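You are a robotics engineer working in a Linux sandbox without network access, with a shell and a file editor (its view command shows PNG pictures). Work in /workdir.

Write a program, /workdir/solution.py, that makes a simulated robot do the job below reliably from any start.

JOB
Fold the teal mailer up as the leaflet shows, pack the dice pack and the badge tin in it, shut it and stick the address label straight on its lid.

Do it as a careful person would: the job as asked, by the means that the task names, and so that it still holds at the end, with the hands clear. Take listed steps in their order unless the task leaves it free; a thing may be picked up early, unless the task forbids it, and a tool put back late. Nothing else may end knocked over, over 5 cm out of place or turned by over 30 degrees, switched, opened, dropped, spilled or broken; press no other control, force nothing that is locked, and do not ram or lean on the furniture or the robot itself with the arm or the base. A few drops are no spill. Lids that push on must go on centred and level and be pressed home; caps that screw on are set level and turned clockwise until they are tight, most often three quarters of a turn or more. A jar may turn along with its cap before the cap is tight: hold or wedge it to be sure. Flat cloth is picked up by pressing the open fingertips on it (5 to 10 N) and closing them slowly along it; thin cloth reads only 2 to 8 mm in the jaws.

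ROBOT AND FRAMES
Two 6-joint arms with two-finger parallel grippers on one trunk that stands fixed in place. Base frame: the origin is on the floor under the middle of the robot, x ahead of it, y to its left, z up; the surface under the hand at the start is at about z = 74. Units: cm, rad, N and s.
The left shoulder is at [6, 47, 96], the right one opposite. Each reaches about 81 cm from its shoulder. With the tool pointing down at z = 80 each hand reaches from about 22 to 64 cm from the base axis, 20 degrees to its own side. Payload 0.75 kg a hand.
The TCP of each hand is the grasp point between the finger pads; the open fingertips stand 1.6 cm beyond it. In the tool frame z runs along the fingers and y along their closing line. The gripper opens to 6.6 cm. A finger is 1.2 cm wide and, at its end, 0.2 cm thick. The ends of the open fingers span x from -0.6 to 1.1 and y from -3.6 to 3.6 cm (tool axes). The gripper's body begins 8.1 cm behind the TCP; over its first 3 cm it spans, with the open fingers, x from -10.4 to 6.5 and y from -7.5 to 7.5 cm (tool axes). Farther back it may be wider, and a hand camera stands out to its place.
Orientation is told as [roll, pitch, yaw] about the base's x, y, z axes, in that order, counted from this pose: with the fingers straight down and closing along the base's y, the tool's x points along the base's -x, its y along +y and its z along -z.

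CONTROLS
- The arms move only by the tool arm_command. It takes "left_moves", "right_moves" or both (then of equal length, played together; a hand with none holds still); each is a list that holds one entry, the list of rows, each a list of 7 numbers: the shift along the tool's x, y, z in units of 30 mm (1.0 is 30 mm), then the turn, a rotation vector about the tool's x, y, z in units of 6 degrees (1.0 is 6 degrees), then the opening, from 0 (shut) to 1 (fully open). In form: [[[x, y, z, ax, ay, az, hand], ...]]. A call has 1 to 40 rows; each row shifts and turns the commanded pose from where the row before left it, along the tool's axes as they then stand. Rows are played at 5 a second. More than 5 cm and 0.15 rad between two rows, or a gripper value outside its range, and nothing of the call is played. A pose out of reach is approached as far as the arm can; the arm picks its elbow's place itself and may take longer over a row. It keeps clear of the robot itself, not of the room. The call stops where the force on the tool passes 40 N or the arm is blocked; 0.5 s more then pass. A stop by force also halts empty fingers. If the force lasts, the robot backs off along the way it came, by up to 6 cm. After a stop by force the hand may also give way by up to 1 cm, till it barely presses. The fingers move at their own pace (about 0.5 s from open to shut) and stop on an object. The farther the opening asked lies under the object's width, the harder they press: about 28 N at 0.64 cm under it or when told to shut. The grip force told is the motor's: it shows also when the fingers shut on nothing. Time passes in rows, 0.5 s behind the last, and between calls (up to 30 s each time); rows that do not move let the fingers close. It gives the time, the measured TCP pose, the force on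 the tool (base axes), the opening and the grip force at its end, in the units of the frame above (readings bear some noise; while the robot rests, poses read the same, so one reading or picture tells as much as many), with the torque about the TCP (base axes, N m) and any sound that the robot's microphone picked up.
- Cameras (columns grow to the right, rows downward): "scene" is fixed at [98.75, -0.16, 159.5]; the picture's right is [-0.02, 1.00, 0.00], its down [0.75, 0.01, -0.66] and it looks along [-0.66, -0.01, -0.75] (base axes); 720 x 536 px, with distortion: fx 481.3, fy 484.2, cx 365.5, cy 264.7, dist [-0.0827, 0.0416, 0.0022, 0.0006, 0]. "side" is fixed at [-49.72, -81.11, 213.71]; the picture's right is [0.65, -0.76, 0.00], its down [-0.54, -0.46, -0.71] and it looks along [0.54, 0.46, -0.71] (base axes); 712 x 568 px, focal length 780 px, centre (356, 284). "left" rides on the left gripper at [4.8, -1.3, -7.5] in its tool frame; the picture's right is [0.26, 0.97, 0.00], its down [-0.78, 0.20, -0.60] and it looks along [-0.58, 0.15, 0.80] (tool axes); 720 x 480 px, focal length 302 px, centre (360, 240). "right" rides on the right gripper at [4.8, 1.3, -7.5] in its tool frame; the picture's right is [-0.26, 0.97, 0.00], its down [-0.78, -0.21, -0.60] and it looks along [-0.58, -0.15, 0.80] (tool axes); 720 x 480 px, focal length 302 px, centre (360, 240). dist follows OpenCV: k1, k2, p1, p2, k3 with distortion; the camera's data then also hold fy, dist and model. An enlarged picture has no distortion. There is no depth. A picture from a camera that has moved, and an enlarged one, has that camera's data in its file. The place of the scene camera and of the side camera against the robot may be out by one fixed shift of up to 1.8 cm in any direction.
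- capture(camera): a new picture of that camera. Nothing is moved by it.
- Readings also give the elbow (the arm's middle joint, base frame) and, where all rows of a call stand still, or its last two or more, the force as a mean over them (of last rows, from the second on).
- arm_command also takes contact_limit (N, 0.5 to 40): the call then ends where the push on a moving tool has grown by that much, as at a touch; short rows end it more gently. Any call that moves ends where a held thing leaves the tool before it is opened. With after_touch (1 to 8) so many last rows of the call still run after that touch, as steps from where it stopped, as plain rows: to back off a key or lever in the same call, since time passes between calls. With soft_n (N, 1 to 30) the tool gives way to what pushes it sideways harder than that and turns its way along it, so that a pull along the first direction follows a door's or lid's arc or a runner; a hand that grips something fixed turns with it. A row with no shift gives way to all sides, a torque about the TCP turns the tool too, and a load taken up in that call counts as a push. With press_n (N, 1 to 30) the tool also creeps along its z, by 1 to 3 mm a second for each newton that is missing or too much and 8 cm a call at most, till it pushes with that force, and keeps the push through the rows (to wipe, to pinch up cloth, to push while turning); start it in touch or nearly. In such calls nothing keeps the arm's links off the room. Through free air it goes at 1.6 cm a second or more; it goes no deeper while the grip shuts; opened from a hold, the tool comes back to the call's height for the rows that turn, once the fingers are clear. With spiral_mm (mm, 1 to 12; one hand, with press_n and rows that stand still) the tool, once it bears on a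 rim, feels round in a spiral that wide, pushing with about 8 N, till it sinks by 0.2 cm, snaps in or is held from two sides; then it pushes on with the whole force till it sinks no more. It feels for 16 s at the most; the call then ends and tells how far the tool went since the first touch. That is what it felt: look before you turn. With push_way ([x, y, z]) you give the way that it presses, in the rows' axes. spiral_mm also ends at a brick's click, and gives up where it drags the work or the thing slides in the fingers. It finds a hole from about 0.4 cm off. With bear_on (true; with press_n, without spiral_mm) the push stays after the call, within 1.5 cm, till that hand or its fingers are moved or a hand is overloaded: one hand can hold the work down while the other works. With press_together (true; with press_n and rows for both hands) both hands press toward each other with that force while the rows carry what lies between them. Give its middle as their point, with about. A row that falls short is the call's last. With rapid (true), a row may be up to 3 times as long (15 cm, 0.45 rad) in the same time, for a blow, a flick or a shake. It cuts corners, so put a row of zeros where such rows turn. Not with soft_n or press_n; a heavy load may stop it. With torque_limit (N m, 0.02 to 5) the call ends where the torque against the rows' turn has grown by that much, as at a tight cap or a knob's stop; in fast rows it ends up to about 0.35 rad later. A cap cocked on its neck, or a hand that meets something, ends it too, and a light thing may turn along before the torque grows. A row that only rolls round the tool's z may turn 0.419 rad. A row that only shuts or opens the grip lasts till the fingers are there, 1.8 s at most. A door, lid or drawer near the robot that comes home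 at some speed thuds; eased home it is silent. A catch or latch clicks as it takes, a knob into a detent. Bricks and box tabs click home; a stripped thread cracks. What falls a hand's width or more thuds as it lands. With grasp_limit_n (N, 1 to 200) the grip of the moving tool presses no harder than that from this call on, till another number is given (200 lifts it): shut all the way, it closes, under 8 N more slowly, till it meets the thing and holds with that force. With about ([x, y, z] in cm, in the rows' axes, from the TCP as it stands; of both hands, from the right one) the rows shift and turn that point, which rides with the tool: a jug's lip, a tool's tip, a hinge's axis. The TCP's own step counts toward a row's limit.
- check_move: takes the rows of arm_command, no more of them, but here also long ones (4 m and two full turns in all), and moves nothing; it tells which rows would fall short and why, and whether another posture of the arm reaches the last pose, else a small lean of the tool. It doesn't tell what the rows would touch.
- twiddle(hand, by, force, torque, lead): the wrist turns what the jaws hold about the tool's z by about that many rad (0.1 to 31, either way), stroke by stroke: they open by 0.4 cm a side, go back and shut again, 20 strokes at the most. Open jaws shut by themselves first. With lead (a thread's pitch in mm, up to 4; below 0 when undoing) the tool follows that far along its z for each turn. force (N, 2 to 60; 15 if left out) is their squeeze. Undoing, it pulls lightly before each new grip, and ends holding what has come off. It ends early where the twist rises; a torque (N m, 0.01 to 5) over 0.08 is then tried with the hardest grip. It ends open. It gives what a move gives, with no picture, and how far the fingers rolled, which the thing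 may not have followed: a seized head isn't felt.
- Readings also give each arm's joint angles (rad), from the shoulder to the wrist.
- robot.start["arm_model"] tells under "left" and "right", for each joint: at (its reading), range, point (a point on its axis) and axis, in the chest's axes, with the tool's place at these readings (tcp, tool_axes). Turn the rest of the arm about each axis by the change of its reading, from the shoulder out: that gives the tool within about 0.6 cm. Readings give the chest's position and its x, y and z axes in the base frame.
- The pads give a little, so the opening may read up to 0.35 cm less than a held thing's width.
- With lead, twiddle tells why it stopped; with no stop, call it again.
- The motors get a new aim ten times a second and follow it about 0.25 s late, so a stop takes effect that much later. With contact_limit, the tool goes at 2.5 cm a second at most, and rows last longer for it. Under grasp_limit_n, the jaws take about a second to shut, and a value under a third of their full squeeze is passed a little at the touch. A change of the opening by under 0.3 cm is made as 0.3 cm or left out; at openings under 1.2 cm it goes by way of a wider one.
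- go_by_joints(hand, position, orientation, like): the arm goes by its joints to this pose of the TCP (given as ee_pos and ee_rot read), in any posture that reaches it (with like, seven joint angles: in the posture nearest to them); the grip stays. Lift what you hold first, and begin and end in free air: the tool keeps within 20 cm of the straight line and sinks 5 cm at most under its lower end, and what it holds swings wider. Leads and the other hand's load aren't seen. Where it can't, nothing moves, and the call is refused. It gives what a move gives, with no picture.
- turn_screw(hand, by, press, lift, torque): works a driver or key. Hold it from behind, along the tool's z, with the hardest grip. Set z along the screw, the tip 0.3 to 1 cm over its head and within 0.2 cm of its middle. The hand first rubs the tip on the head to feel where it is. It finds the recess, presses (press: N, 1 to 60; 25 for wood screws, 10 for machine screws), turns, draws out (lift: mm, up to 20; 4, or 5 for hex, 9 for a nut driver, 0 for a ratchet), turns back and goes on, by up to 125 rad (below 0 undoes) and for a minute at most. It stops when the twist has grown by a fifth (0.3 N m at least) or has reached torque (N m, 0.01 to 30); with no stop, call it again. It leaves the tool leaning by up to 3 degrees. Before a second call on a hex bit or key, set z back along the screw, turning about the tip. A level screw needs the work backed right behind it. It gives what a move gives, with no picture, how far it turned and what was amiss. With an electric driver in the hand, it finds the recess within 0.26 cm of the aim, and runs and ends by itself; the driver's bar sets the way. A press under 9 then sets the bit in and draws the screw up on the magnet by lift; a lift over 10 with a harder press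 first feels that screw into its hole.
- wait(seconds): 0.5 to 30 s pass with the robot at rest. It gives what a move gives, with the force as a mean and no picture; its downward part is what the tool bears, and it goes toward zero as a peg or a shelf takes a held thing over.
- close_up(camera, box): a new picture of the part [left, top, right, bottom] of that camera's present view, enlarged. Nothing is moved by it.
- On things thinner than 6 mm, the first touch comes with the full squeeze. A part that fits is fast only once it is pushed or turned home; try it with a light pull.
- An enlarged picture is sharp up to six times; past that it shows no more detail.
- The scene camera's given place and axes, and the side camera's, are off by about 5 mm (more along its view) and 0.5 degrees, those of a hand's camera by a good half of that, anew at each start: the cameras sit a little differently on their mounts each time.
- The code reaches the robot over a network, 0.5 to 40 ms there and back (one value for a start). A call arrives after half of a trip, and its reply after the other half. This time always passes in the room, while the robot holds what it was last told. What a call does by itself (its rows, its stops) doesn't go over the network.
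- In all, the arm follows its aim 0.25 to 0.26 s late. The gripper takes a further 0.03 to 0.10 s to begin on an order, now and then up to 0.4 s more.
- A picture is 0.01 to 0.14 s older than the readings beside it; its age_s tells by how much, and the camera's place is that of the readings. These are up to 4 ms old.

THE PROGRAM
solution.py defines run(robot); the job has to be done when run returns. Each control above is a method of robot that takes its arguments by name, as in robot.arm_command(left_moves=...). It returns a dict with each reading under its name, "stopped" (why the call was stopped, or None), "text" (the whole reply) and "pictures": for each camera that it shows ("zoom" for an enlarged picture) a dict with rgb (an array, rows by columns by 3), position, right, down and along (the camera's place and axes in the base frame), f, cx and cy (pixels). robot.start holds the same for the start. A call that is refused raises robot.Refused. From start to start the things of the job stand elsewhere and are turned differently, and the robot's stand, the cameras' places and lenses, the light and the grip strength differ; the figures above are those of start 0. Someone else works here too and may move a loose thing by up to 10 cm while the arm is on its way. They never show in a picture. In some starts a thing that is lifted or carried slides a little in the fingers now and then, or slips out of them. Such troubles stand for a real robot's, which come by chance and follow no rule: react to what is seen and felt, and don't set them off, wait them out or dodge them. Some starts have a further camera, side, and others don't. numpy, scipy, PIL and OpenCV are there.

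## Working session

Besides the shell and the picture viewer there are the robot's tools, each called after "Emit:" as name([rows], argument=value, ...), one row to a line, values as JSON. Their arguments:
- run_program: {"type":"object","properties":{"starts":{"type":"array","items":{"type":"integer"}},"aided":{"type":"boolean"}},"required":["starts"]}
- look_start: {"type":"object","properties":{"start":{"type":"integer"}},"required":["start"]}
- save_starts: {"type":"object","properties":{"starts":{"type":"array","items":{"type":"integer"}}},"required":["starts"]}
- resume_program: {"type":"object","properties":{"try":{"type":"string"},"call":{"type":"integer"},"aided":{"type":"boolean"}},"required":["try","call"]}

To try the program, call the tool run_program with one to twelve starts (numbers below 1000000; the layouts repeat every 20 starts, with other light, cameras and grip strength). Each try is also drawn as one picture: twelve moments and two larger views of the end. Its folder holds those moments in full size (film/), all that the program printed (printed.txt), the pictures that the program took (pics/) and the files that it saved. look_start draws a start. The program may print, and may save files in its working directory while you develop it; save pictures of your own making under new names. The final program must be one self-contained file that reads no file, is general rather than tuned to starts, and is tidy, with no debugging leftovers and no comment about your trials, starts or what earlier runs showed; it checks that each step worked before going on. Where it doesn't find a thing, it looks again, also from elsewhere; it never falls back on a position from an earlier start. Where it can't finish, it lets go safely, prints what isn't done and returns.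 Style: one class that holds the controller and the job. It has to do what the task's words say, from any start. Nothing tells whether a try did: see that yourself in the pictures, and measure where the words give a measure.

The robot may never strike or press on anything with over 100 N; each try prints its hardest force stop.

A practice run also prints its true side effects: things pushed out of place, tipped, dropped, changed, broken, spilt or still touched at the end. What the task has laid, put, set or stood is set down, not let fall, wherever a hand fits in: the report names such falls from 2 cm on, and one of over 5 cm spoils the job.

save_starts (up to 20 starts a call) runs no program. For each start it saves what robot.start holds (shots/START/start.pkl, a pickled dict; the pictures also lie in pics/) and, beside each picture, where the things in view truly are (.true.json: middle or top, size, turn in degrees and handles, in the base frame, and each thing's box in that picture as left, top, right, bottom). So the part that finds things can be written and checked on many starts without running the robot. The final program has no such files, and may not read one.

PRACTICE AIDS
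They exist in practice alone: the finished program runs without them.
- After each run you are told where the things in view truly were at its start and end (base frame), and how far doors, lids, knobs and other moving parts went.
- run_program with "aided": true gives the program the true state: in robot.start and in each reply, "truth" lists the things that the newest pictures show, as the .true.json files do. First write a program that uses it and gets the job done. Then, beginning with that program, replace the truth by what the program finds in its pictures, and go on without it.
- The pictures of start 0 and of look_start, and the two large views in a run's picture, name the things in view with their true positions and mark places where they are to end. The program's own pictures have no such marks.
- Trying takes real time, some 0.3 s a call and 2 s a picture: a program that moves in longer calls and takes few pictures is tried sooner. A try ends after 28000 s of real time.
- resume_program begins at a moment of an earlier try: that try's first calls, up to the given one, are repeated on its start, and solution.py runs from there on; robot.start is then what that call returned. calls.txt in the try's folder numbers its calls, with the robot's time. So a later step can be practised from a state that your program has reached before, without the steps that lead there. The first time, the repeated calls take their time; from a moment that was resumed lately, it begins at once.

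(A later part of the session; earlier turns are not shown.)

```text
truly, at the end (base frame, cm): teal mailer middle [38.5, 2.3, 74.1], turned -94.0 degrees; dice pack middle [38.1, 5.7, 75.2], turned -4.0 degrees; teal mailer inside top [38.9, 2.3, 74.3], turned -94.0 degrees; badge tin middle [37.9, -0.9, 75.1], turned 48.0 degrees; address label middle [38.1, 0.7, 80.0], turned -94.0 degrees; teal mailer left wall top middle [39.0, 11.3, 80.0], turned to 92.3 degrees (shut 90.0, open 0.0); teal mailer left front ear middle [36.0, 11.5, 77.0], turned to 89.5 degrees (shut 90.0, open 0.0); teal mailer left outer wall middle [39.1, 11.7, 77.1], turned to 89.5 degrees (shut 90.0, open 0.0); teal mailer left inner wall middle [39.0, 11.0, 77.1], turned to 87.0 degrees (shut 90.0, open 0.0); teal mailer left lid wing middle [39.1, 10.1, 77.7], turned to 99.9 degrees (shut 90.0, open 0.0); teal mailer right wall top middle [37.9, -6.7, 80.0], turned to 93.1 degrees (shut 90.0, open 0.0); teal mailer left back ear middle [42.0, 11.1, 76.9], turned to 89.5 degrees (shut 90.0, open 0.0); teal mailer right front ear middle [34.8, -6.5, 77.0], turned to 89.5 degrees (shut 90.0, open 0.0); teal mailer right outer wall middle [37.9, -7.0, 77.1], turned to 89.5 degrees (shut 90.0, open 0.0); teal mailer right inner wall middle [37.9, -6.3, 77.1], turned to 86.2 degrees (shut 90.0, open 0.0); teal mailer right lid wing middle [38.0, -5.5, 77.7], turned to 99.9 degrees (shut 90.0, open 0.0)
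truly, parts that move: teal mailer left front ear turns from 90 (shut) to 0 (open) degrees: -0 at the start, -62.6 to 157.6 on the way, 89.5 at the end; teal mailer left outer wall turns from 90 (shut) to 0 (open) degrees: -0 at the start, -0.1 to 90.4 on the way, 89.5 at the end; teal mailer left wall top turns from 90 (shut) to 0 (open) degrees: 0 at the start, -0.4 to 94.7 on the way, 92.3 at the end; teal mailer left inner wall turns from 90 (shut) to 0 (open) degrees: 0 at the start, -0.1 to 109.7 on the way, 87 at the end; teal mailer front wall turns from 90 (shut) to 0 (open) degrees: 0 at the start, 0 to 158.1 on the way, 89.4 at the end; teal mailer right back ear turns from 90 (shut) to 0 (open) degrees: 0 at the start, -71.8 to 139.1 on the way, 89.5 at the end; teal mailer right outer wall turns from 90 (shut) to 0 (open) degrees: -0 at the start, -4.4 to 90.5 on the way, 89.5 at the end; teal mailer back wall turns from 90 (shut) to 0 (open) degrees: -0 at the start, -0.1 to 160.9 on the way, 91 at the end
The mailer is folded, packed, shut and labelled.

start 262: the program ran to its end; ended at 1099 s after 396 calls; force stops 0; side effects: none; picture: runs/160_start262/film.png
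truly, at the start (base frame, cm): teal mailer middle [25.7, 1.8, 74.1], turned -92.0 degrees; dice pack middle [52.6, 45.4, 74.9], turned 52.0 degrees; teal mailer inside top [26.1, 1.8, 74.3], turned -92.0 degrees; badge tin middle [37.6, 32.8, 74.8], turned 99.0 degrees; address label middle [46.3, -43.8, 81.5], turned -101.0 degrees; teal mailer left inner wall middle [26.4, 20.6, 74.1], turned to 0.0 degrees (shut 90.0, open 0.0); teal mailer left wall top middle [26.3, 17.4, 74.1], turned to 0.0 degrees (shut 90.0, open 0.0); teal mailer left back ear middle [34.3, 12.9, 74.1], turned to 0.0 degrees (shut 90.0, open 0.0); teal mailer left outer wall middle [26.2, 14.1, 74.1], turned to -0.0 degrees (shut 90.0, open 0.0); teal mailer left lid wing middle [42.7, 11.6, 74.1], turned to 0.0 degrees (shut 90.0, open 0.0); teal mailer right outer wall middle [25.3, -10.5, 74.1], turned to -0.0 degrees (shut 90.0, open 0.0); teal mailer right back ear middle [33.6, -9.8, 74.1], turned to 0.0 degrees (shut 90.0, open 0.0); teal mailer back wall middle [34.1, 1.5, 74.1], turned to -0.0 degrees (shut 90.0, open 0.0); teal mailer right wall top middle [25.2, -13.8, 74.1], turned to 0.0 degrees (shut 90.0, open 0.0); teal mailer left front ear middle [17.9, 13.4, 74.1], turned to -0.0 degrees (shut 90.0, open 0.0); teal mailer right front ear middle [17.2, -9.3, 74.1], turned to -0.0 degrees (shut 90.0, open 0.0)
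truly, at the end (base frame, cm): teal mailer middle [38.1, 1.8, 74.1], turned -92.0 degrees; dice pack middle [37.8, 5.4, 75.2], turned -1.0 degrees; teal mailer inside top [38.5, 1.8, 74.3], turned -92.0 degrees; badge tin middle [38.2, -1.1, 75.1], turned 18.0 degrees; address label middle [37.9, -0.1, 80.0], turned -92.0 degrees; teal mailer left wall top middle [38.4, 10.8, 80.0], turned to 92.9 degrees (shut 90.0, open 0.0); teal mailer left front ear middle [35.3, 10.9, 77.0], turned to 89.5 degrees (shut 90.0, open 0.0); teal mailer left outer wall middle [38.4, 11.2, 77.1], turned to 89.5 degrees (shut 90.0, open 0.0); teal mailer left inner wall middle [38.4, 10.4, 77.1], turned to 86.4 degrees (shut 90.0, open 0.0); teal mailer right wall top middle [37.8, -7.2, 80.0], turned to 93.5 degrees (shut 90.0, open 0.0); teal mailer left lid wing middle [38.4, 9.6, 77.7], turned to 99.9 degrees (shut 90.0, open 0.0); teal mailer left back ear middle [41.3, 10.7, 76.9], turned to 89.5 degrees (shut 90.0, open 0.0); teal mailer right front ear middle [34.8, -7.1, 77.0], turned to 89.5 degrees (shut 90.0, open 0.0); teal mailer right outer wall middle [37.8, -7.5, 77.1], turned to 89.5 degrees (shut 90.0, open 0.0); teal mailer right inner wall middle [37.8, -6.8, 77.1], turned to 85.8 degrees (shut 90.0, open 0.0); teal mailer right lid wing middle [38.0, -6.0, 77.7], turned to 100.0 degrees (shut 90.0, open 0.0)
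truly, parts that move: teal mailer left inner wall turns from 90 (shut) to 0 (open) degrees: 0 at the start, -0.1 to 109.7 on the way, 86.4 at the end; teal mailer left wall top turns from 90 (shut) to 0 (open) degrees: 0 at the start, -0.4 to 94.6 on the way, 92.9 at the end; teal mailer left back ear turns from 90 (shut) to 0 (open) degrees: 0 at the start, -77.8 to 144 on the way, 89.5 at the end; teal mailer left outer wall turns from 90 (shut) to 0 (open) degrees: -0 at the start, -0 to 90.4 on the way, 89.5 at the end; teal mailer left lid wing turns from 90 (shut) to 0 (open) degrees: 0 at the start, -4.9 to 172 on the way, 99.9 at the end; teal mailer right outer wall turns from 90 (shut) to 0 (open) degrees: -0 at the start, -4.5 to 90.5 on the way, 89.5 at the end; teal mailer right back ear turns from 90 (shut) to 0 (open) degrees: 0 at the start, -77.8 to 148.6 on the way, 89.5 at the end; teal mailer back wall turns from 90 (shut) to 0 (open) degrees: -0 at the start, -0.1 to 162.5 on the way, 91 at the end
The mailer is folded, packed, shut and labelled.

start 263: the program ran to its end; ended at 1131 s after 408 calls; force stops 0; side effects: none; picture: runs/160_start263/film.png
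truly, at the start (base frame, cm): teal mailer middle [28.5, 1.1, 74.1], turned -72.0 degrees; dice pack middle [57.3, 46.5, 74.9], turned -69.0 degrees; teal mailer inside top [28.9, 1.2, 74.3], turned -72.0 degrees; badge tin middle [42.8, 43.5, 74.8], turned -7.0 degrees; address label middle [38.6, -39.0, 81.5], turned -59.0 degrees; teal mailer right outer wall middle [32.4, -10.6, 74.1], turned to -0.0 degrees (shut 90.0, open 0.0); teal mailer right wall top middle [33.4, -13.7, 74.1], turned to 0.0 degrees (shut 90.0, open 0.0); teal mailer right back ear middle [39.9, -7.1, 74.1], turned to 0.0 degrees (shut 90.0, open 0.0); teal mailer right inner wall middle [34.4, -16.8, 74.1], turned to 0.0 degrees (shut 90.0, open 0.0); teal mailer right front ear middle [24.3, -12.3, 74.1], turned to -0.0 degrees (shut 90.0, open 0.0); teal mailer back wall middle [36.5, 3.7, 74.1], turned to -0.0 degrees (shut 90.0, open 0.0); teal mailer right lid wing middle [47.5, -3.5, 74.1], turned to 0.0 degrees (shut 90.0, open 0.0); teal mailer front wall middle [20.6, -1.5, 74.1], turned to 0.0 degrees (shut 90.0, open 0.0); teal mailer left lid wing middle [41.0, 16.1, 74.1], turned to 0.0 degrees (shut 90.0, open 0.0); teal mailer left back ear middle [32.8, 14.5, 74.1], turned to 0.0 degrees (shut 90.0, open 0.0); teal mailer lid middle [44.2, 6.3, 74.1], turned to -0.0 degrees (shut 90.0, open 0.0)
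truly, at the end (base frame, cm): teal mailer middle [38.1, 2.1, 74.1], turned -91.0 degrees; dice pack middle [37.7, 5.4, 75.2], turned -1.0 degrees; teal mailer inside top [38.5, 2.1, 74.3], turned -91.0 degrees; badge tin middle [38.0, -1.0, 75.1], turned 50.0 degrees; address label middle [38.1, 0.2, 80.0], turned -91.0 degrees; teal mailer left wall top middle [38.2, 11.1, 80.0], turned to 92.8 degrees (shut 90.0, open 0.0); label feeder middle [42.6, -36.5, 77.7], turned -60.0 degrees; teal mailer left front ear middle [35.2, 11.2, 77.0], turned to 89.5 degrees (shut 90.0, open 0.0); teal mailer left outer wall middle [38.2, 11.5, 77.1], turned to 89.5 degrees (shut 90.0, open 0.0); teal mailer left lid wing middle [38.3, 9.9, 77.7], turned to 99.8 degrees (shut 90.0, open 0.0); teal mailer left inner wall middle [38.2, 10.7, 77.1], turned to 86.5 degrees (shut 90.0, open 0.0); teal mailer right wall top middle [38.0, -6.9, 80.0], turned to 93.2 degrees (shut 90.0, open 0.0); teal mailer left back ear middle [41.2, 11.1, 76.9], turned to 89.5 degrees (shut 90.0, open 0.0); teal mailer right front ear middle [35.0, -6.9, 77.0], turned to 89.5 degrees (shut 90.0, open 0.0); teal mailer right outer wall middle [38.0, -7.2, 77.1], turned to 89.5 degrees (shut 90.0, open 0.0); teal mailer right inner wall middle [38.0, -6.5, 77.1], turned to 86.1 degrees (shut 90.0, open 0.0)
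truly, parts that move: teal mailer right outer wall turns from 90 (shut) to 0 (open) degrees: -0 at the start, -4.2 to 90.5 on the way, 89.5 at the end; teal mailer right wall top turns from 90 (shut) to 0 (open) degrees: 0 at the start, -0.7 to 98.9 on the way, 93.2 at the end; teal mailer right back ear turns from 90 (shut) to 0 (open) degrees: 0 at the start, -76.6 to 151.8 on the way, 89.5 at the end; teal mailer right inner wall turns from 90 (shut) to 0 (open) degrees: 0 at the start, 0 to 110.5 on the way, 86.1 at the end; teal mailer right front ear turns from 90 (shut) to 0 (open) degrees: -0 at the start, -66.5 to 163.1 on the way, 89.5 at the end; teal mailer back wall turns from 90 (shut) to 0 (open) degrees: -0 at the start, -0.1 to 162.1 on the way, 91 at the end; teal mailer right lid wing turns from 90 (shut) to 0 (open) degrees: 0 at the start, 0 to 172 on the way, 100.2 at the end; teal mailer front wall turns from 90 (shut) to 0 (open) degrees: 0 at the start, 0 to 159.6 on the way, 89.4 at the end
The mailer is folded, packed, shut and labelled.

start 264: the program ran to its end; ended at 1112 s after 412 calls; force stops 0; side effects: none; picture: runs/160_start264/film.png
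truly, at the start (base frame, cm): teal mailer middle [28.6, -1.1, 74.1], turned -97.0 degrees; dice pack middle [24.8, 27.8, 74.9], turned 49.0 degrees; teal mailer inside top [29.0, -1.1, 74.3], turned -97.0 degrees; badge tin middle [40.3, 39.6, 74.8], turned -103.0 degrees; address label middle [55.6, -47.4, 81.5], turned -110.0 degrees; teal mailer right outer wall middle [27.1, -13.3, 74.1], turned to -0.0 degrees (shut 90.0, open 0.0); teal mailer right wall top middle [26.8, -16.6, 74.1], turned to 0.0 degrees (shut 90.0, open 0.0); teal mailer right front ear middle [19.1, -11.4, 74.1], turned to -0.0 degrees (shut 90.0, open 0.0); teal mailer right inner wall middle [26.4, -19.8, 74.1], turned to 0.0 degrees (shut 90.0, open 0.0); teal mailer left inner wall middle [30.8, 17.6, 74.1], turned to 0.0 degrees (shut 90.0, open 0.0); teal mailer right back ear middle [35.4, -13.4, 74.1], turned to 0.0 degrees (shut 90.0, open 0.0); teal mailer left wall top middle [30.4, 14.4, 74.1], turned to 0.0 degrees (shut 90.0, open 0.0); teal mailer left outer wall middle [30.1, 11.1, 74.1], turned to -0.0 degrees (shut 90.0, open 0.0); teal mailer front wall middle [20.3, -0.1, 74.1], turned to 0.0 degrees (shut 90.0, open 0.0); teal mailer left back ear middle [38.1, 9.2, 74.1], turned to 0.0 degrees (shut 90.0, open 0.0); teal mailer back wall middle [36.9, -2.1, 74.1], turned to -0.0 degrees (shut 90.0, open 0.0)
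truly, at the end (base frame, cm): teal mailer middle [37.9, 2.6, 74.1], turned -92.0 degrees; dice pack middle [37.6, 6.0, 75.2], turned 179.0 degrees; teal mailer inside top [38.3, 2.6, 74.3], turned -92.0 degrees; address label middle [37.6, 0.8, 80.0], turned -92.0 degrees; teal mailer left wall top middle [38.2, 11.6, 80.0], turned to 92.2 degrees (shut 90.0, open 0.0); teal mailer left front ear middle [35.1, 11.7, 77.0], turned to 89.5 degrees (shut 90.0, open 0.0); teal mailer left outer wall middle [38.2, 11.9, 77.1], turned to 89.5 degrees (shut 90.0, open 0.0); teal mailer left lid wing middle [38.2, 10.4, 77.7], turned to 99.3 degrees (shut 90.0, open 0.0); teal mailer left inner wall middle [38.1, 11.2, 77.1], turned to 87.1 degrees (shut 90.0, open 0.0); teal mailer left back ear middle [41.1, 11.5, 76.9], turned to 89.5 degrees (shut 90.0, open 0.0); teal mailer right wall top middle [37.6, -6.4, 80.0], turned to 93.3 degrees (shut 90.0, open 0.0); teal mailer right outer wall middle [37.6, -6.8, 77.1], turned to 89.5 degrees (shut 90.0, open 0.0); teal mailer lid middle [37.9, 2.6, 79.8], turned to 91.5 degrees (shut 90.0, open 0.0); teal mailer right inner wall middle [37.6, -6.0, 77.1], turned to 86.0 degrees (shut 90.0, open 0.0); teal mailer right lid wing middle [37.7, -5.2, 77.7], turned to 99.9 degrees (shut 90.0, open 0.0); teal mailer right back ear middle [40.6, -6.5, 76.9], turned to 89.5 degrees (shut 90.0, open 0.0)
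truly, parts that move: teal mailer right outer wall turns from 90 (shut) to 0 (open) degrees: -0 at the start, -3.5 to 90.4 on the way, 89.5 at the end; teal mailer right wall top turns from 90 (shut) to 0 (open) degrees: 0 at the start, -0.7 to 99.2 on the way, 93.3 at the end; teal mailer right front ear turns from 90 (shut) to 0 (open) degrees: -0 at the start, -51.1 to 160.2 on the way, 89.5 at the end; teal mailer right inner wall turns from 90 (shut) to 0 (open) degrees: 0 at the start, 0 to 110 on the way, 86 at the end; teal mailer left inner wall turns from 90 (shut) to 0 (open) degrees: 0 at the start, -0.2 to 110.5 on the way, 87.1 at the end; teal mailer right back ear turns from 90 (shut) to 0 (open) degrees: 0 at the start, -74.2 to 157.6 on the way, 89.5 at the end; teal mailer left wall top turns from 90 (shut) to 0 (open) degrees: 0 at the start, -0.5 to 94 on the way, 92.2 at the end; teal mailer left outer wall turns from 90 (shut) to 0 (open) degrees: -0 at the start, -0 to 90.4 on the way, 89.5 at the end
The mailer is folded, packed, shut and labelled.

start 265: the program ran to its end; ended at 1127 s after 405 calls; force stops 0; side effects: none; picture: runs/160_start265/film.png
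truly, at the start (base frame, cm): teal mailer middle [29.9, 8.6, 74.1], turned -57.0 degrees; dice pack middle [63.8, 30.3, 74.9], turned 175.0 degrees; teal mailer inside top [30.2, 8.8, 74.3], turned -57.0 degrees; badge tin middle [62.4, 37.4, 74.8], turned 10.0 degrees; address label middle [57.3, -33.1, 81.5], turned -76.0 degrees; teal mailer left lid wing middle [38.3, 26.3, 74.1], turned to 0.0 degrees (shut 90.0, open 0.0); teal mailer right inner wall middle [40.0, -7.2, 74.1], turned to 0.0 degrees (shut 90.0, open 0.0); teal mailer right wall top middle [38.3, -4.5, 74.1], turned to 0.0 degrees (shut 90.0, open 0.0); teal mailer left back ear middle [30.7, 22.6, 74.1], turned to 0.0 degrees (shut 90.0, open 0.0); teal mailer right front ear middle [29.1, -5.4, 74.1], turned to -0.0 degrees (shut 90.0, open 0.0); teal mailer right outer wall middle [36.5, -1.7, 74.1], turned to -0.0 degrees (shut 90.0, open 0.0); teal mailer lid middle [43.8, 17.5, 74.1], turned to -0.0 degrees (shut 90.0, open 0.0); teal mailer tuck flap middle [50.4, 21.7, 74.1], turned to -0.0 degrees (shut 90.0, open 0.0); teal mailer back wall middle [36.9, 13.1, 74.1], turned to -0.0 degrees (shut 90.0, open 0.0); teal mailer right back ear middle [42.9, 3.5, 74.1], turned to 0.0 degrees (shut 90.0, open 0.0); teal mailer left outer wall middle [23.3, 19.0, 74.1], turned to -0.0 degrees (shut 90.0, open 0.0)
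truly, at the end (base frame, cm): teal mailer middle [38.8, 2.5, 74.1], turned -90.0 degrees; dice pack middle [38.4, 5.9, 75.2], turned -180.0 degrees; teal mailer inside top [39.2, 2.5, 74.3], turned -90.0 degrees; badge tin middle [38.0, -0.3, 75.1], turned 52.0 degrees; address label middle [38.7, 0.6, 80.0], turned -91.0 degrees; teal mailer left wall top middle [38.8, 11.5, 80.0], turned to 92.8 degrees (shut 90.0, open 0.0); teal mailer left front ear middle [35.8, 11.5, 77.0], turned to 89.5 degrees (shut 90.0, open 0.0); teal mailer left outer wall middle [38.8, 11.9, 77.1], turned to 89.5 degrees (shut 90.0, open 0.0); teal mailer left lid wing middle [38.9, 10.5, 77.7], turned to 96.7 degrees (shut 90.0, open 0.0); teal mailer left inner wall middle [38.8, 11.2, 77.1], turned to 86.5 degrees (shut 90.0, open 0.0); teal mailer left back ear middle [41.8, 11.5, 76.9], turned to 89.5 degrees (shut 90.0, open 0.0); teal mailer right wall top middle [38.7, -6.5, 80.0], turned to 93.1 degrees (shut 90.0, open 0.0); teal mailer right front ear middle [35.7, -6.5, 77.0], turned to 89.5 degrees (shut 90.0, open 0.0); teal mailer right outer wall middle [38.7, -6.8, 77.1], turned to 89.5 degrees (shut 90.0, open 0.0); teal mailer lid middle [38.8, 2.5, 79.8], turned to 91.5 degrees (shut 90.0, open 0.0); teal mailer right inner wall middle [38.7, -6.1, 77.1], turned to 86.2 degrees (shut 90.0, open 0.0)
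truly, parts that move: teal mailer left lid wing turns from 90 (shut) to 0 (open) degrees: 0 at the start, -5.3 to 167.6 on the way, 96.7 at the end; teal mailer right inner wall turns from 90 (shut) to 0 (open) degrees: 0 at the start, 0 to 109.7 on the way, 86.2 at the end; teal mailer right wall top turns from 90 (shut) to 0 (open) degrees: 0 at the start, -0.7 to 98.6 on the way, 93.1 at the end; teal mailer left back ear turns from 90 (shut) to 0 (open) degrees: 0 at the start, -75.1 to 148.3 on the way, 89.5 at the end; teal mailer right front ear turns from 90 (shut) to 0 (open) degrees: -0 at the start, -59.2 to 164.2 on the way, 89.5 at the end; teal mailer right outer wall turns from 90 (shut) to 0 (open) degrees: -0 at the start, -3.5 to 90.5 on the way, 89.5 at the end; teal mailer lid turns from 90 (shut) to 0 (open) degrees: -0 at the start, -7.9 to 91.5 on the way, 91.5 at the end; teal mailer tuck flap turns from 90 (shut) to 0 (open) degrees: -0 at the start, -1.5 to 116 on the way, 88.1 at the end
The mailer is folded, packed, shut and labelled.

start 266: the program ran to its end; ended at 1155 s after 424 calls; force stops 0; side effects: none; picture: runs/160_start266/film.png
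truly, at the start (base frame, cm): teal mailer middle [32.2, -1.2, 74.1], turned -113.0 degrees; dice pack middle [42.4, 33.5, 74.9], turned 9.0 degrees; teal mailer inside top [32.5, -1.3, 74.3], turned -113.0 degrees; badge tin middle [57.3, 32.7, 74.8], turned -35.0 degrees; address label middle [37.5, -49.5, 81.5], turned -79.0 degrees; teal mailer left inner wall middle [39.6, 16.1, 74.1], turned to 0.0 degrees (shut 90.0, open 0.0); teal mailer left wall top middle [38.4, 13.1, 74.1], turned to 0.0 degrees (shut 90.0, open 0.0); teal mailer left outer wall middle [37.0, 10.1, 74.1], turned to -0.0 degrees (shut 90.0, open 0.0); teal mailer left front ear middle [29.1, 12.5, 74.1], turned to -0.0 degrees (shut 90.0, open 0.0); teal mailer right back ear middle [35.2, -14.9, 74.1], turned to 0.0 degrees (shut 90.0, open 0.0); teal mailer right outer wall middle [27.3, -12.5, 74.1], turned to -0.0 degrees (shut 90.0, open 0.0); teal mailer left back ear middle [44.2, 6.0, 74.1], turned to 0.0 degrees (shut 90.0, open 0.0); teal mailer right wall top middle [26.0, -15.5, 74.1], turned to 0.0 degrees (shut 90.0, open 0.0); teal mailer back wall middle [39.8, -4.5, 74.1], turned to -0.0 degrees (shut 90.0, open 0.0); teal mailer right inner wall middle [24.7, -18.4, 74.1], turned to 0.0 degrees (shut 90.0, open 0.0); teal mailer right lid wing middle [43.3, -17.3, 74.1], turned to 0.0 degrees (shut 90.0, open 0.0)
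truly, at the end (base frame, cm): teal mailer middle [38.0, 2.0, 74.1], turned -97.0 degrees; dice pack middle [38.3, 5.7, 75.2], turned 174.0 degrees; teal mailer inside top [38.4, 2.0, 74.3], turned -97.0 degrees; badge tin middle [36.4, -0.9, 75.1], turned -63.0 degrees; address label middle [37.3, 0.2, 80.0], turned -98.0 degrees; teal mailer left wall top middle [39.2, 11.0, 80.0], turned to 92.4 degrees (shut 90.0, open 0.0); teal mailer left front ear middle [36.2, 11.3, 77.0], turned to 89.5 degrees (shut 90.0, open 0.0); teal mailer right wall top middle [36.9, -6.9, 80.0], turned to 93.2 degrees (shut 90.0, open 0.0); teal mailer left outer wall middle [39.2, 11.3, 77.1], turned to 89.5 degrees (shut 90.0, open 0.0); teal mailer left inner wall middle [39.2, 10.6, 77.1], turned to 86.9 degrees (shut 90.0, open 0.0); teal mailer left lid wing middle [39.1, 9.8, 77.7], turned to 100.0 degrees (shut 90.0, open 0.0); teal mailer left back ear middle [42.2, 10.6, 76.9], turned to 89.5 degrees (shut 90.0, open 0.0); teal mailer right outer wall middle [36.8, -7.3, 77.1], turned to 89.5 degrees (shut 90.0, open 0.0); teal mailer right front ear middle [33.9, -6.5, 77.0], turned to 89.5 degrees (shut 90.0, open 0.0); teal mailer right inner wall middle [36.9, -6.5, 77.1], turned to 86.1 degrees (shut 90.0, open 0.0); teal mailer right lid wing middle [37.1, -5.8, 77.7], turned to 99.9 degrees (shut 90.0, open 0.0)
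truly, parts that move: teal mailer left inner wall turns from 90 (shut) to 0 (open) degrees: 0 at the start, 0 to 109.7 on the way, 86.9 at the end; teal mailer left wall top turns from 90 (shut) to 0 (open) degrees: 0 at the start, -0.4 to 94.8 on the way, 92.4 at the end; teal mailer left outer wall turns from 90 (shut) to 0 (open) degrees: -0 at the start, -0.1 to 90.4 on the way, 89.5 at the end; teal mailer left front ear turns from 90 (shut) to 0 (open) degrees: -0 at the start, -69.5 to 155.8 on the way, 89.5 at the end; teal mailer right back ear turns from 90 (shut) to 0 (open) degrees: 0 at the start, -77.6 to 136 on the way, 89.5 at the end; teal mailer right outer wall turns from 90 (shut) to 0 (open) degrees: -0 at the start, -3 to 90.4 on the way, 89.5 at the end; teal mailer left back ear turns from 90 (shut) to 0 (open) degrees: 0 at the start, -77.6 to 142.7 on the way, 89.5 at the end; teal mailer right wall top turns from 90 (shut) to 0 (open) degrees: 0 at the start, -0.7 to 98.9 on the way, 93.2 at the end
The mailer is folded, packed, shut and labelled.

start 267: the program ran to its end; ended at 1166 s after 428 calls; force stops 1, the hardest at 40 N; side effects: none; picture: runs/160_start267/film.png
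truly, at the start (base frame, cm): teal mailer middle [31.4, 11.4, 74.1], turned -105.0 degrees; dice pack middle [63.4, 46.9, 74.9], turned 8.0 degrees; teal mailer inside top [31.8, 11.3, 74.3], turned -105.0 degrees; badge tin middle [38.7, 37.7, 74.8], turned -76.0 degrees; address label middle [55.1, -38.6, 81.5], turned -109.0 degrees; teal mailer right back ear middle [36.3, -1.7, 74.1], turned to 0.0 degrees (shut 90.0, open 0.0); teal mailer right wall top middle [27.2, -3.6, 74.1], turned to 0.0 degrees (shut 90.0, open 0.0); teal mailer right outer wall middle [28.1, -0.4, 74.1], turned to -0.0 degrees (shut 90.0, open 0.0); teal mailer right inner wall middle [26.4, -6.7, 74.1], turned to 0.0 degrees (shut 90.0, open 0.0); teal mailer right lid wing middle [44.6, -3.0, 74.1], turned to 0.0 degrees (shut 90.0, open 0.0); teal mailer back wall middle [39.4, 9.2, 74.1], turned to -0.0 degrees (shut 90.0, open 0.0); teal mailer right front ear middle [20.4, 2.7, 74.1], turned to -0.0 degrees (shut 90.0, open 0.0); teal mailer left inner wall middle [36.4, 29.6, 74.1], turned to 0.0 degrees (shut 90.0, open 0.0); teal mailer lid middle [47.3, 7.0, 74.1], turned to -0.0 degrees (shut 90.0, open 0.0); teal mailer left wall top middle [35.5, 26.5, 74.1], turned to 0.0 degrees (shut 90.0, open 0.0); teal mailer left outer wall middle [34.6, 23.3, 74.1], turned to -0.0 degrees (shut 90.0, open 0.0)
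truly, at the end (base frame, cm): teal mailer middle [37.6, 3.1, 74.1], turned -90.0 degrees; dice pack middle [37.3, 6.5, 75.2], turned 0.0 degrees; teal mailer inside top [38.0, 3.1, 74.3], turned -90.0 degrees; address label middle [37.8, 1.5, 80.0], turned -91.0 degrees; teal mailer left wall top middle [37.6, 12.1, 80.0], turned to 92.3 degrees (shut 90.0, open 0.0); teal mailer left front ear middle [34.6, 12.2, 77.0], turned to 89.5 degrees (shut 90.0, open 0.0); teal mailer left outer wall middle [37.7, 12.5, 77.1], turned to 89.5 degrees (shut 90.0, open 0.0); teal mailer left lid wing middle [37.7, 10.9, 77.7], turned to 100.0 degrees (shut 90.0, open 0.0); teal mailer left inner wall middle [37.6, 11.8, 77.1], turned to 87.0 degrees (shut 90.0, open 0.0); teal mailer left back ear middle [40.6, 12.1, 76.9], turned to 89.5 degrees (shut 90.0, open 0.0); teal mailer right wall top middle [37.5, -5.9, 80.0], turned to 93.4 degrees (shut 90.0, open 0.0); teal mailer lid middle [37.6, 3.1, 79.8], turned to 91.5 degrees (shut 90.0, open 0.0); teal mailer right front ear middle [34.4, -5.9, 77.0], turned to 89.5 degrees (shut 90.0, open 0.0); teal mailer right outer wall middle [37.5, -6.2, 77.1], turned to 89.5 degrees (shut 90.0, open 0.0); teal mailer right inner wall middle [37.5, -5.5, 77.1], turned to 85.9 degrees (shut 90.0, open 0.0); teal mailer right lid wing middle [37.6, -4.7, 77.7], turned to 99.9 degrees (shut 90.0, open 0.0)
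truly, parts that move: teal mailer right back ear turns from 90 (shut) to 0 (open) degrees: 0 at the start, -75.1 to 156.4 on the way, 89.5 at the end; teal mailer right wall top turns from 90 (shut) to 0 (open) degrees: 0 at the start, -0.7 to 99.1 on the way, 93.4 at the end; teal mailer right outer wall turns from 90 (shut) to 0 (open) degrees: -0 at the start, -3.3 to 90.5 on the way, 89.5 at the end; teal mailer right inner wall turns from 90 (shut) to 0 (open) degrees: 0 at the start, 0 to 109.6 on the way, 85.9 at the end; teal mailer right lid wing turns from 90 (shut) to 0 (open) degrees: 0 at the start, 0 to 172 on the way, 99.9 at the end; teal mailer back wall turns from 90 (shut) to 0 (open) degrees: -0 at the start, -0.1 to 161.7 on the way, 91 at the end; teal mailer right front ear turns from 90 (shut) to 0 (open) degrees: -0 at the start, -68.4 to 163.5 on the way, 89.5 at the end; teal mailer left inner wall turns from 90 (shut) to 0 (open) degrees: 0 at the start, -0.1 to 110 on the way, 87 at the end
Trying again: the arm stopped: stopped in row 7 (left hand): the force on the tool passed its limit at 40 N (the readings are from after the stop); the commanded pose is now the measured one
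The mailer is folded, packed, shut and labelled.
```

```bash
cd /workdir && cat dev/inside.py; python3 dev/inside.py 160; echo; grep -n "left the tool\|passed its limit" runs/160_start259/calls.txt runs/160_start267/calls.txt | cut -c1-300; head -5 runs/160_start259/calls.txt | cut -c1-300; cat dev/rd; cat dev/m
```

```text
import sys,glob,os,cv2,numpy as np
ims=[]
for d in sorted(glob.glob(f'/workdir/runs/{sys.argv[1]}_*')):
    C=[l.split() for l in open(d+'/calls.txt')]
    P=sorted((int(os.path.basename(f)[:3]),os.path.basename(f)[4:-4],f) for f in glob.glob(d+'/pics/*.png') if not os.path.basename(f).startswith('000'))
    S={(n,c) for n,c,_ in P}
    ronly=[n for n,c,_ in P if c=='right' and (n-1,'left') not in S]
    if not ronly: print(d,'no label stage'); continue
    lonly=[(n,f) for n,c,f in P if c=='left' and (n+1,'right') not in S and n<ronly[0]]
    pairs=[n for n,c,_ in P if c=='left' and (n+1,'right') in S]
    # the tuck close-ups come after at least three pair surveys that follow the last look inside
    k=max(i for i in range(len(lonly)-1) if sum(lonly[i][0]<p<lonly[i+1][0] for p in pairs)>=4)
    print(d[-3:],'tuck pics',len(lonly)-1-k,'surveys',len(pairs),end=' | ')
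    last=[f for n,c,f in P if c=='left'][-1]
    for f in (lonly[k][1],last):
        im=cv2.resize(cv2.imread(f),(330,220),interpolation=cv2.INTER_AREA); cv2.putText(im,d[-3:]+' '+os.path.basename(f)[:3],(3,14),0,.5,(0,0,255),1); ims.append(im)
while len(ims)%4: ims.append(ims[0]*0)
cv2.imwrite('/workdir/v/a.png',np.vstack([np.hstack(ims[i:i+4]) for i in range(0,len(ims),4)]))
256 tuck pics 2 surveys 40 | 257 tuck pics 2 surveys 40 | 258 tuck pics 2 surveys 42 | 259 tuck pics 2 surveys 41 | 260 tuck pics 2 surveys 41 | 261 tuck pics 2 surveys 42 | 262 tuck pics 2 surveys 40 | 263 tuck pics 2 surveys 40 | 264 tuck pics 2 surveys 40 | 265 tuck pics 2 surveys 41 | 266 tuck pics 2 surveys 42 | 267 tuck pics 2 surveys 43 | 
1 1.2 s go_by_joints
2 3.0 s go_by_joints
3 3.0 s capture
4 3.1 s capture
5 6.2 s arm_command
#!/usr/bin/env python3
# rd run a b : readings
import pickle,numpy as np,sys,glob
d=sorted(glob.glob('/workdir/runs/*'))[-1] if sys.argv[1]=='.' else glob.glob(f'/workdir/runs/{sys.argv[1]}*')[0]
f=lambda v,p=1:' '.join('%.*f'%(p,x) for x in np.ravel(v))
for x in pickle.load(open(d+'/rec.pkl','rb'))['rec']:
    if int(sys.argv[2])<=x['n']<=int(sys.argv[3]) and x['name']!='capture':
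        print(x['n'],x['where'].split('<')[0][:11],round(x['t']),*[f"| {'LR'[i]} w{x['w'][i]:.2f} F {f(x['F'][i],0)} @ {f(x['tip'][i])} e {f(x['tip'][i]-x['goal'][i])}" for i in (0,1) if len(sys.argv)<5 or 'LR'[i] in sys.argv[4]])
#!/usr/bin/env python3
import sys,glob,cv2,numpy as np,os
# usage: m run cols scale [crop=x0,y0,x1,y1] names...
d=sorted(glob.glob('/workdir/runs/*'))[-1] if sys.argv[1]=='.' else glob.glob(f'/workdir/runs/{sys.argv[1]}*')[0]
cols=int(sys.argv[2]); w=int(sys.argv[3]); args=sys.argv[4:]; crop=None
if args[0].startswith('crop='): crop=list(map(int,args.pop(0)[5:].split(',')))
a=[]
for n in args:
    for f in sorted(glob.glob(f'{d}/{n}*.png' if '/' in n else f'{d}/pics/{n}*.png')):
        im=cv2.imread(f)
        if crop: im=im[crop[1]:crop[3],crop[0]:crop[2]]
        hh=a[0].shape[0] if a else int(w*im.shape[0]/im.shape[1])
        im=cv2.resize(im,(w,hh),interpolation=cv2.INTER_AREA if w<im.shape[1] else cv2.INTER_CUBIC); cv2.putText(im,os.path.basename(f)[:-4],(3,14),0,.5,(0,0,255),1); a.append(im)
while len(a)%cols: a.append(a[0]*0)
cv2.imwrite('/workdir/v/a.png',np.vstack([np.hstack(a[i:i+cols]) for i in range(0,len(a),cols)]))
```

View /workdir/v/a.png

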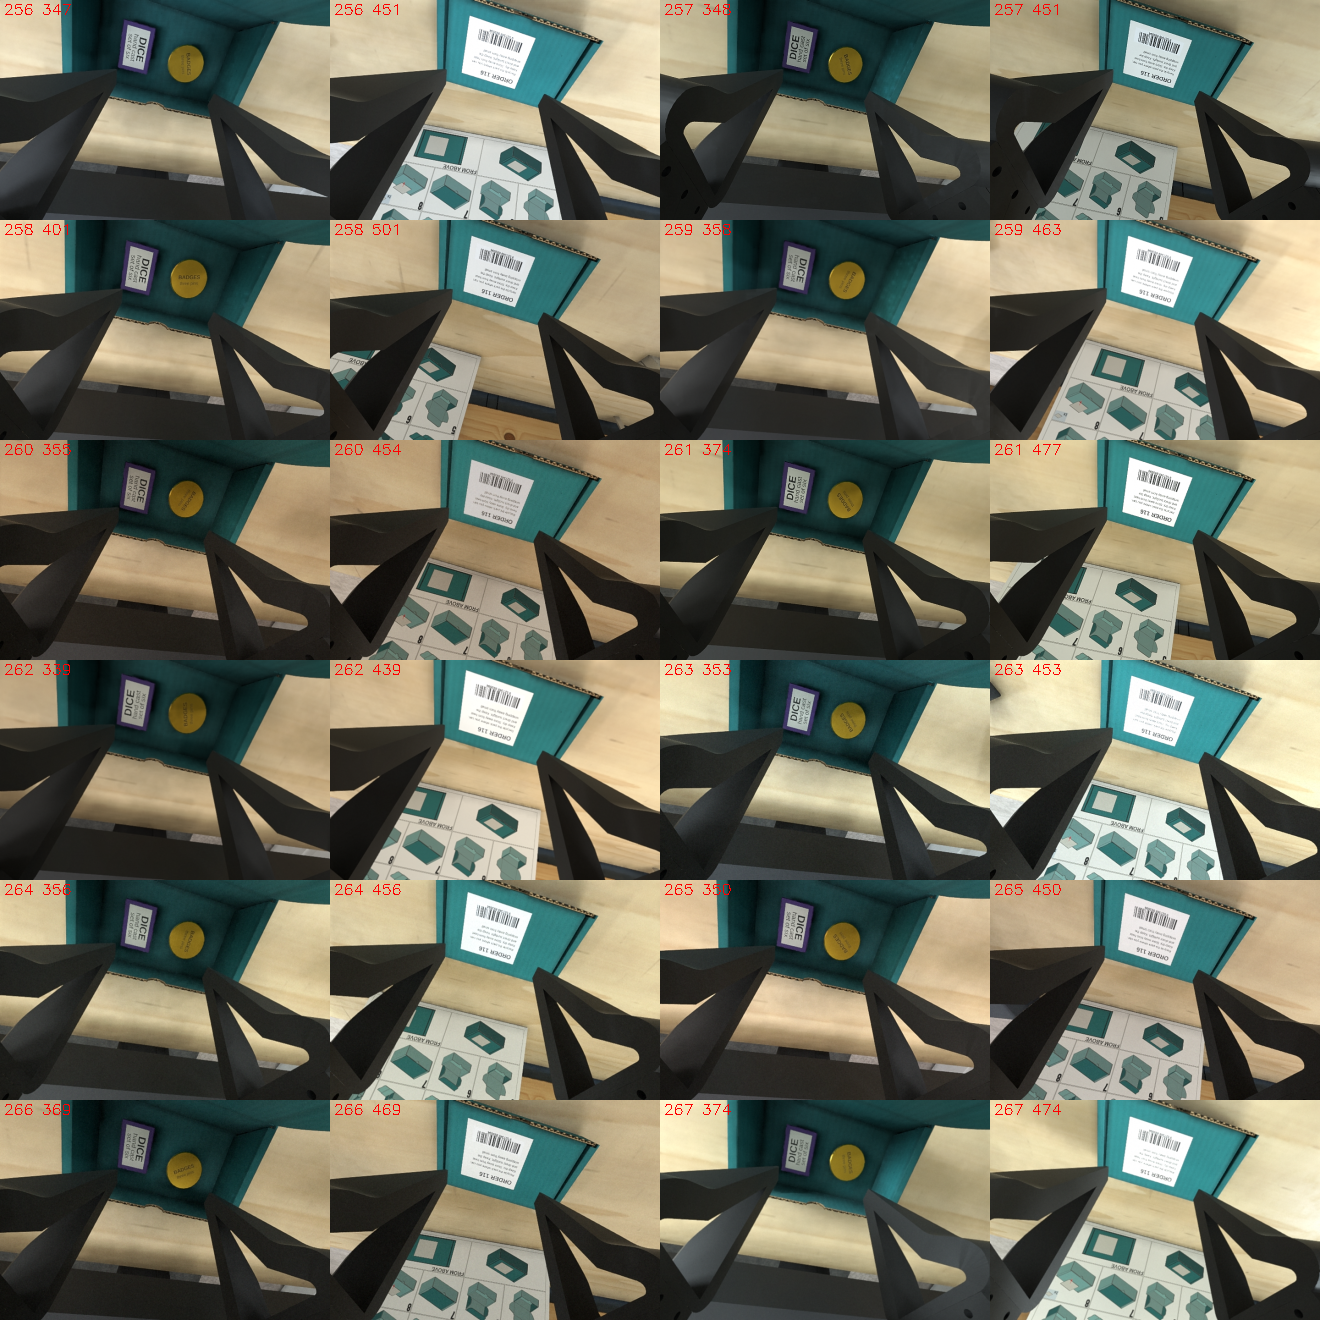

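```bash
cd /workdir && for s in 259 267 257; do echo == $s; ls runs/160_start$s | tr '\n' ' '; echo; cat runs/160_start$s/printed.txt; done; 
python3 - <<'E'
import difflib
def L(s): return [l.split() for l in open(f'/workdir/runs/160_start{s}/calls.txt')]
ref=L(257)
for s in (259,267):
    a=L(s)
    sm=difflib.SequenceMatcher(None,[x[3] for x in ref],[x[3] for x in a],autojunk=False)
    print(s)
    for op,i1,i2,j1,j2 in sm.get_opcodes():
        if op!='equal': print('  ',op,i1,i2,j1,j2,a[j1][1] if j1<len(a) else '',[x[3][:3] for x in a[j1:j2]],[x[3][:3] for x in ref[i1:i2]])
    print([' '.join(x) for x in a if len(x)>4][:10])
E
grep -n "Trying again" -B25 -A25 solution.py | sed -n 1,90p
```

```text
== 259
calls.txt film film.png pics printed.txt solution.py 
Trying again: the arm stopped: stopped in row 3 (left hand): the held thing left the tool; the commanded pose is now the measured one
The mailer is folded, packed, shut and labelled.
== 267
calls.txt film film.png pics printed.txt solution.py 
Trying again: the arm stopped: stopped in row 7 (left hand): the force on the tool passed its limit at 40 N (the readings are from after the stop); the commanded pose is now the measured one
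The mailer is folded, packed, shut and labelled.
== 257
calls.txt film film.png pics printed.txt solution.py 
The mailer is folded, packed, shut and labelled.
259
   delete 17 18 17 17 28.9 [] ['arm']
   delete 31 35 30 30 58.4 [] ['arm', 'arm', 'arm', 'arm']
   delete 88 92 83 83 210.4 [] ['arm', 'arm', 'arm', 'arm']
   delete 94 95 85 85 216.4 [] ['arm']
   delete 108 112 98 98 253.1 [] ['arm', 'arm', 'arm', 'arm']
   delete 135 136 121 121 325.1 [] ['arm']
   insert 178 178 163 165 441.1 ['arm', 'arm'] []
   delete 195 196 182 182 486.9 [] ['arm']
   insert 237 237 223 227 613.1 ['arm', 'arm', 'arm', 'arm'] []
   delete 259 261 249 249 689.7 [] ['arm', 'arm']
   insert 276 276 264 285 724.8 ['arm', 'go_', 'arm', 'go_', 'arm', 'go_', 'go_', 'arm', 'arm', 'cap', 'arm', 'arm', 'cap', 'cap', 'arm', 'cap', 'arm', 'arm', 'cap', 'arm', 'cap'] []
   insert 295 295 304 305 809.0 ['arm'] []
   insert 373 373 383 385 1040.1 ['cap', 'arm'] []
[]
267
   delete 17 18 17 17 28.9 [] ['arm']
   insert 32 32 31 42 62.0 ['arm', 'arm', 'arm', 'arm', 'arm', 'arm', 'arm', 'arm', 'arm', 'cap', 'cap'] []
   delete 88 92 98 98 233.7 [] ['arm', 'arm', 'arm', 'arm']
   delete 94 95 100 100 240.0 [] ['arm']
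   delete 108 112 113 113 276.9 [] ['arm', 'arm', 'arm', 'arm']
   delete 135 137 136 136 349.0 [] ['arm', 'arm']
   insert 177 177 176 199 460.1 ['go_', 'arm', 'go_', 'arm', 'go_', 'go_', 'cap', 'cap', 'arm', 'cap', 'cap', 'arm', 'arm', 'arm', 'arm', 'arm', 'arm', 'arm', 'arm', 'arm', 'arm', 'arm', 'arm'] []
   delete 195 197 217 217 551.1 [] ['arm', 'arm']
   insert 237 237 257 261 675.5 ['arm', 'arm', 'arm', 'arm'] []
   insert 253 253 277 278 724.9 ['arm'] []
   delete 282 283 307 307 808.1 [] ['arm']
   insert 290 290 314 315 830.0 ['arm'] []
   delete 357 360 382 382 1024.4 [] ['go_', 'go_', 'arm']
[]
886-                    outside = (pixels @ normals.T - (corners * normals).sum(1)).max(1) + .5
887-                    return outside * depth.mean() / FOCAL, cv2.arcLength(corners.astype(np.float32), True)
888-
889-                for quarter in TURNS.get(name, (0, 90)):
890-                    start = place = vec(*middle, np.radians(angle + quarter))
891-                    for scale in (.4, .12):
892-                        place = least_squares(lambda x: np.r_[soften(misfit(x)[0], scale), (x - start) * .05],
893-                                              place, x_scale=[1, 1, .3], max_nfev=10).x
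894-                    off, around = misfit(place)
895-                    met = np.exp(-(off / .25) ** 2).mean() * min(1, cv2.arcLength(contour, True) / around)
896-                    if met > best[0]:
897-                        best = met, place
898-        return best
899-
900-    # Working the card
901-
902-    def insist(self, step, done, scan=None, tries=4):
903-        """Repeats a step until it has worked, looking at the mailer after each go."""
904-        for _ in range(tries):
905-            if done():
906-                return
907-            try:
908-                step()
909-                self.survey(scan)
910-            except RuntimeError as trouble:
911:                print('Trying again:', trouble)
912-                self.withdraw()
913-                self.box = self.search_card([self.look(side) for side in HANDS])
914-                self.stand_by(*HANDS)
915-                self.survey(scan)
916-        if not done():
917-            raise RuntimeError('repeating the step did not help')
918-
919-    def lies_at(self, place, leeway):
920-        return np.linalg.norm((self.box - (*place, SQUARE)) * (.75, .75, 13)) < leeway
921-
922-    def lay(self, place):
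923-        """Brings the mailer square to a place, with more leeway after each go."""
924-        leeway = iter((1, 1.1, 1.4, 1.8, 2.2, 2.5))
925-        self.insist(lambda: self.drag(place), lambda: self.lies_at(place, next(leeway)), tries=5)
926-
927-    def work_at(self, place, leeway, step):
928-        """Does a step, unless the mailer has first to be slid to the place for it."""
929-        return step() if self.lies_at(place, leeway) else self.drag(place)
930-
931-    def way_to(self, place, pace):
932-        """Shifts and turns, in the mailer's frame, that take it square to a place."""
933-        shift, spin = self.in_box((*place, SQUARE))[0], SQUARE - self.box[2]
934-        count = int(max(2, np.linalg.norm(shift) / pace, abs(spin) / .06))
935-        return [(shift * u, turn(UP * spin * u)) for u in np.arange(1, count + 1) / count]
936-
--
1504-            self.seek(LEFT, name)
1505-        self.stand_by(LEFT)
1506-        for name in (DICE, TIN):
1507-            self.insist(lambda: move_aside(name), lambda: not in_the_way(name))
1508-
1509-    def is_packed(self, name):
1510-        return name in self.places and (np.abs(self.in_box(self.places[name])[0][:2]) < (7, 4.2)).all()
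1511-
1512-    def look_inside(self, name):
1513-        self.go(LEFT, key((0, -2, 11), jaw=1))
1514-        met, place = self.find_thing(self.look(LEFT), name, CARD)
1515-        if met > .4 and abs(self.in_box(place)[0][0]) < 7:
1516-            self.places[name] = place
1517-        self.go(LEFT, key((-18, -6, 14)))
1518-        self.stand_by(LEFT)
1519-
1520-    def pack(self, name, x):
1521-        """Carries a thing low to the mailer and sets it down inside; one that got lost may have landed there too."""
1522-        R = lean(LEFT, 0, 14, 180)
1523-        try:
1524-            self.pick(name)
1525-            self.swing({LEFT: key((-26, -1, 5.3), R)})
1526-            self.go(LEFT, key((-15, -2, 5.3)), key((-13, -2, 8.5)), key((x, -1.5, 8.5)), key((x, -.5, 6)))
1527-            self.put(vec(x, -.5, 1.1), vec(0, -1.5, 8))
1528-        except RuntimeError as trouble:
1529:            print('Trying again:', trouble)
1530-            self.withdraw()
1531-            self.swing({LEFT: key((-18, -6, 14), R, 1)})
1532-        self.look_inside(name)
1533-
1534-    def peel_label(self):
1535-        """The right hand pinches the label's free corner and lifts it off the feeder; returns its bearing on the label."""
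1536-        place = self.seek(RIGHT, LABEL)
1537-        middle, Q = self.in_box((*place[:2], SQUARE + (place[2] - SQUARE + np.pi / 2) % np.pi - np.pi / 2))
1538-        corner = middle + Q @ LABEL_CORNER + UP * FEEDER_TOP
1539-
1540-        def ease(choice):
1541-            bearing, by = choice
```

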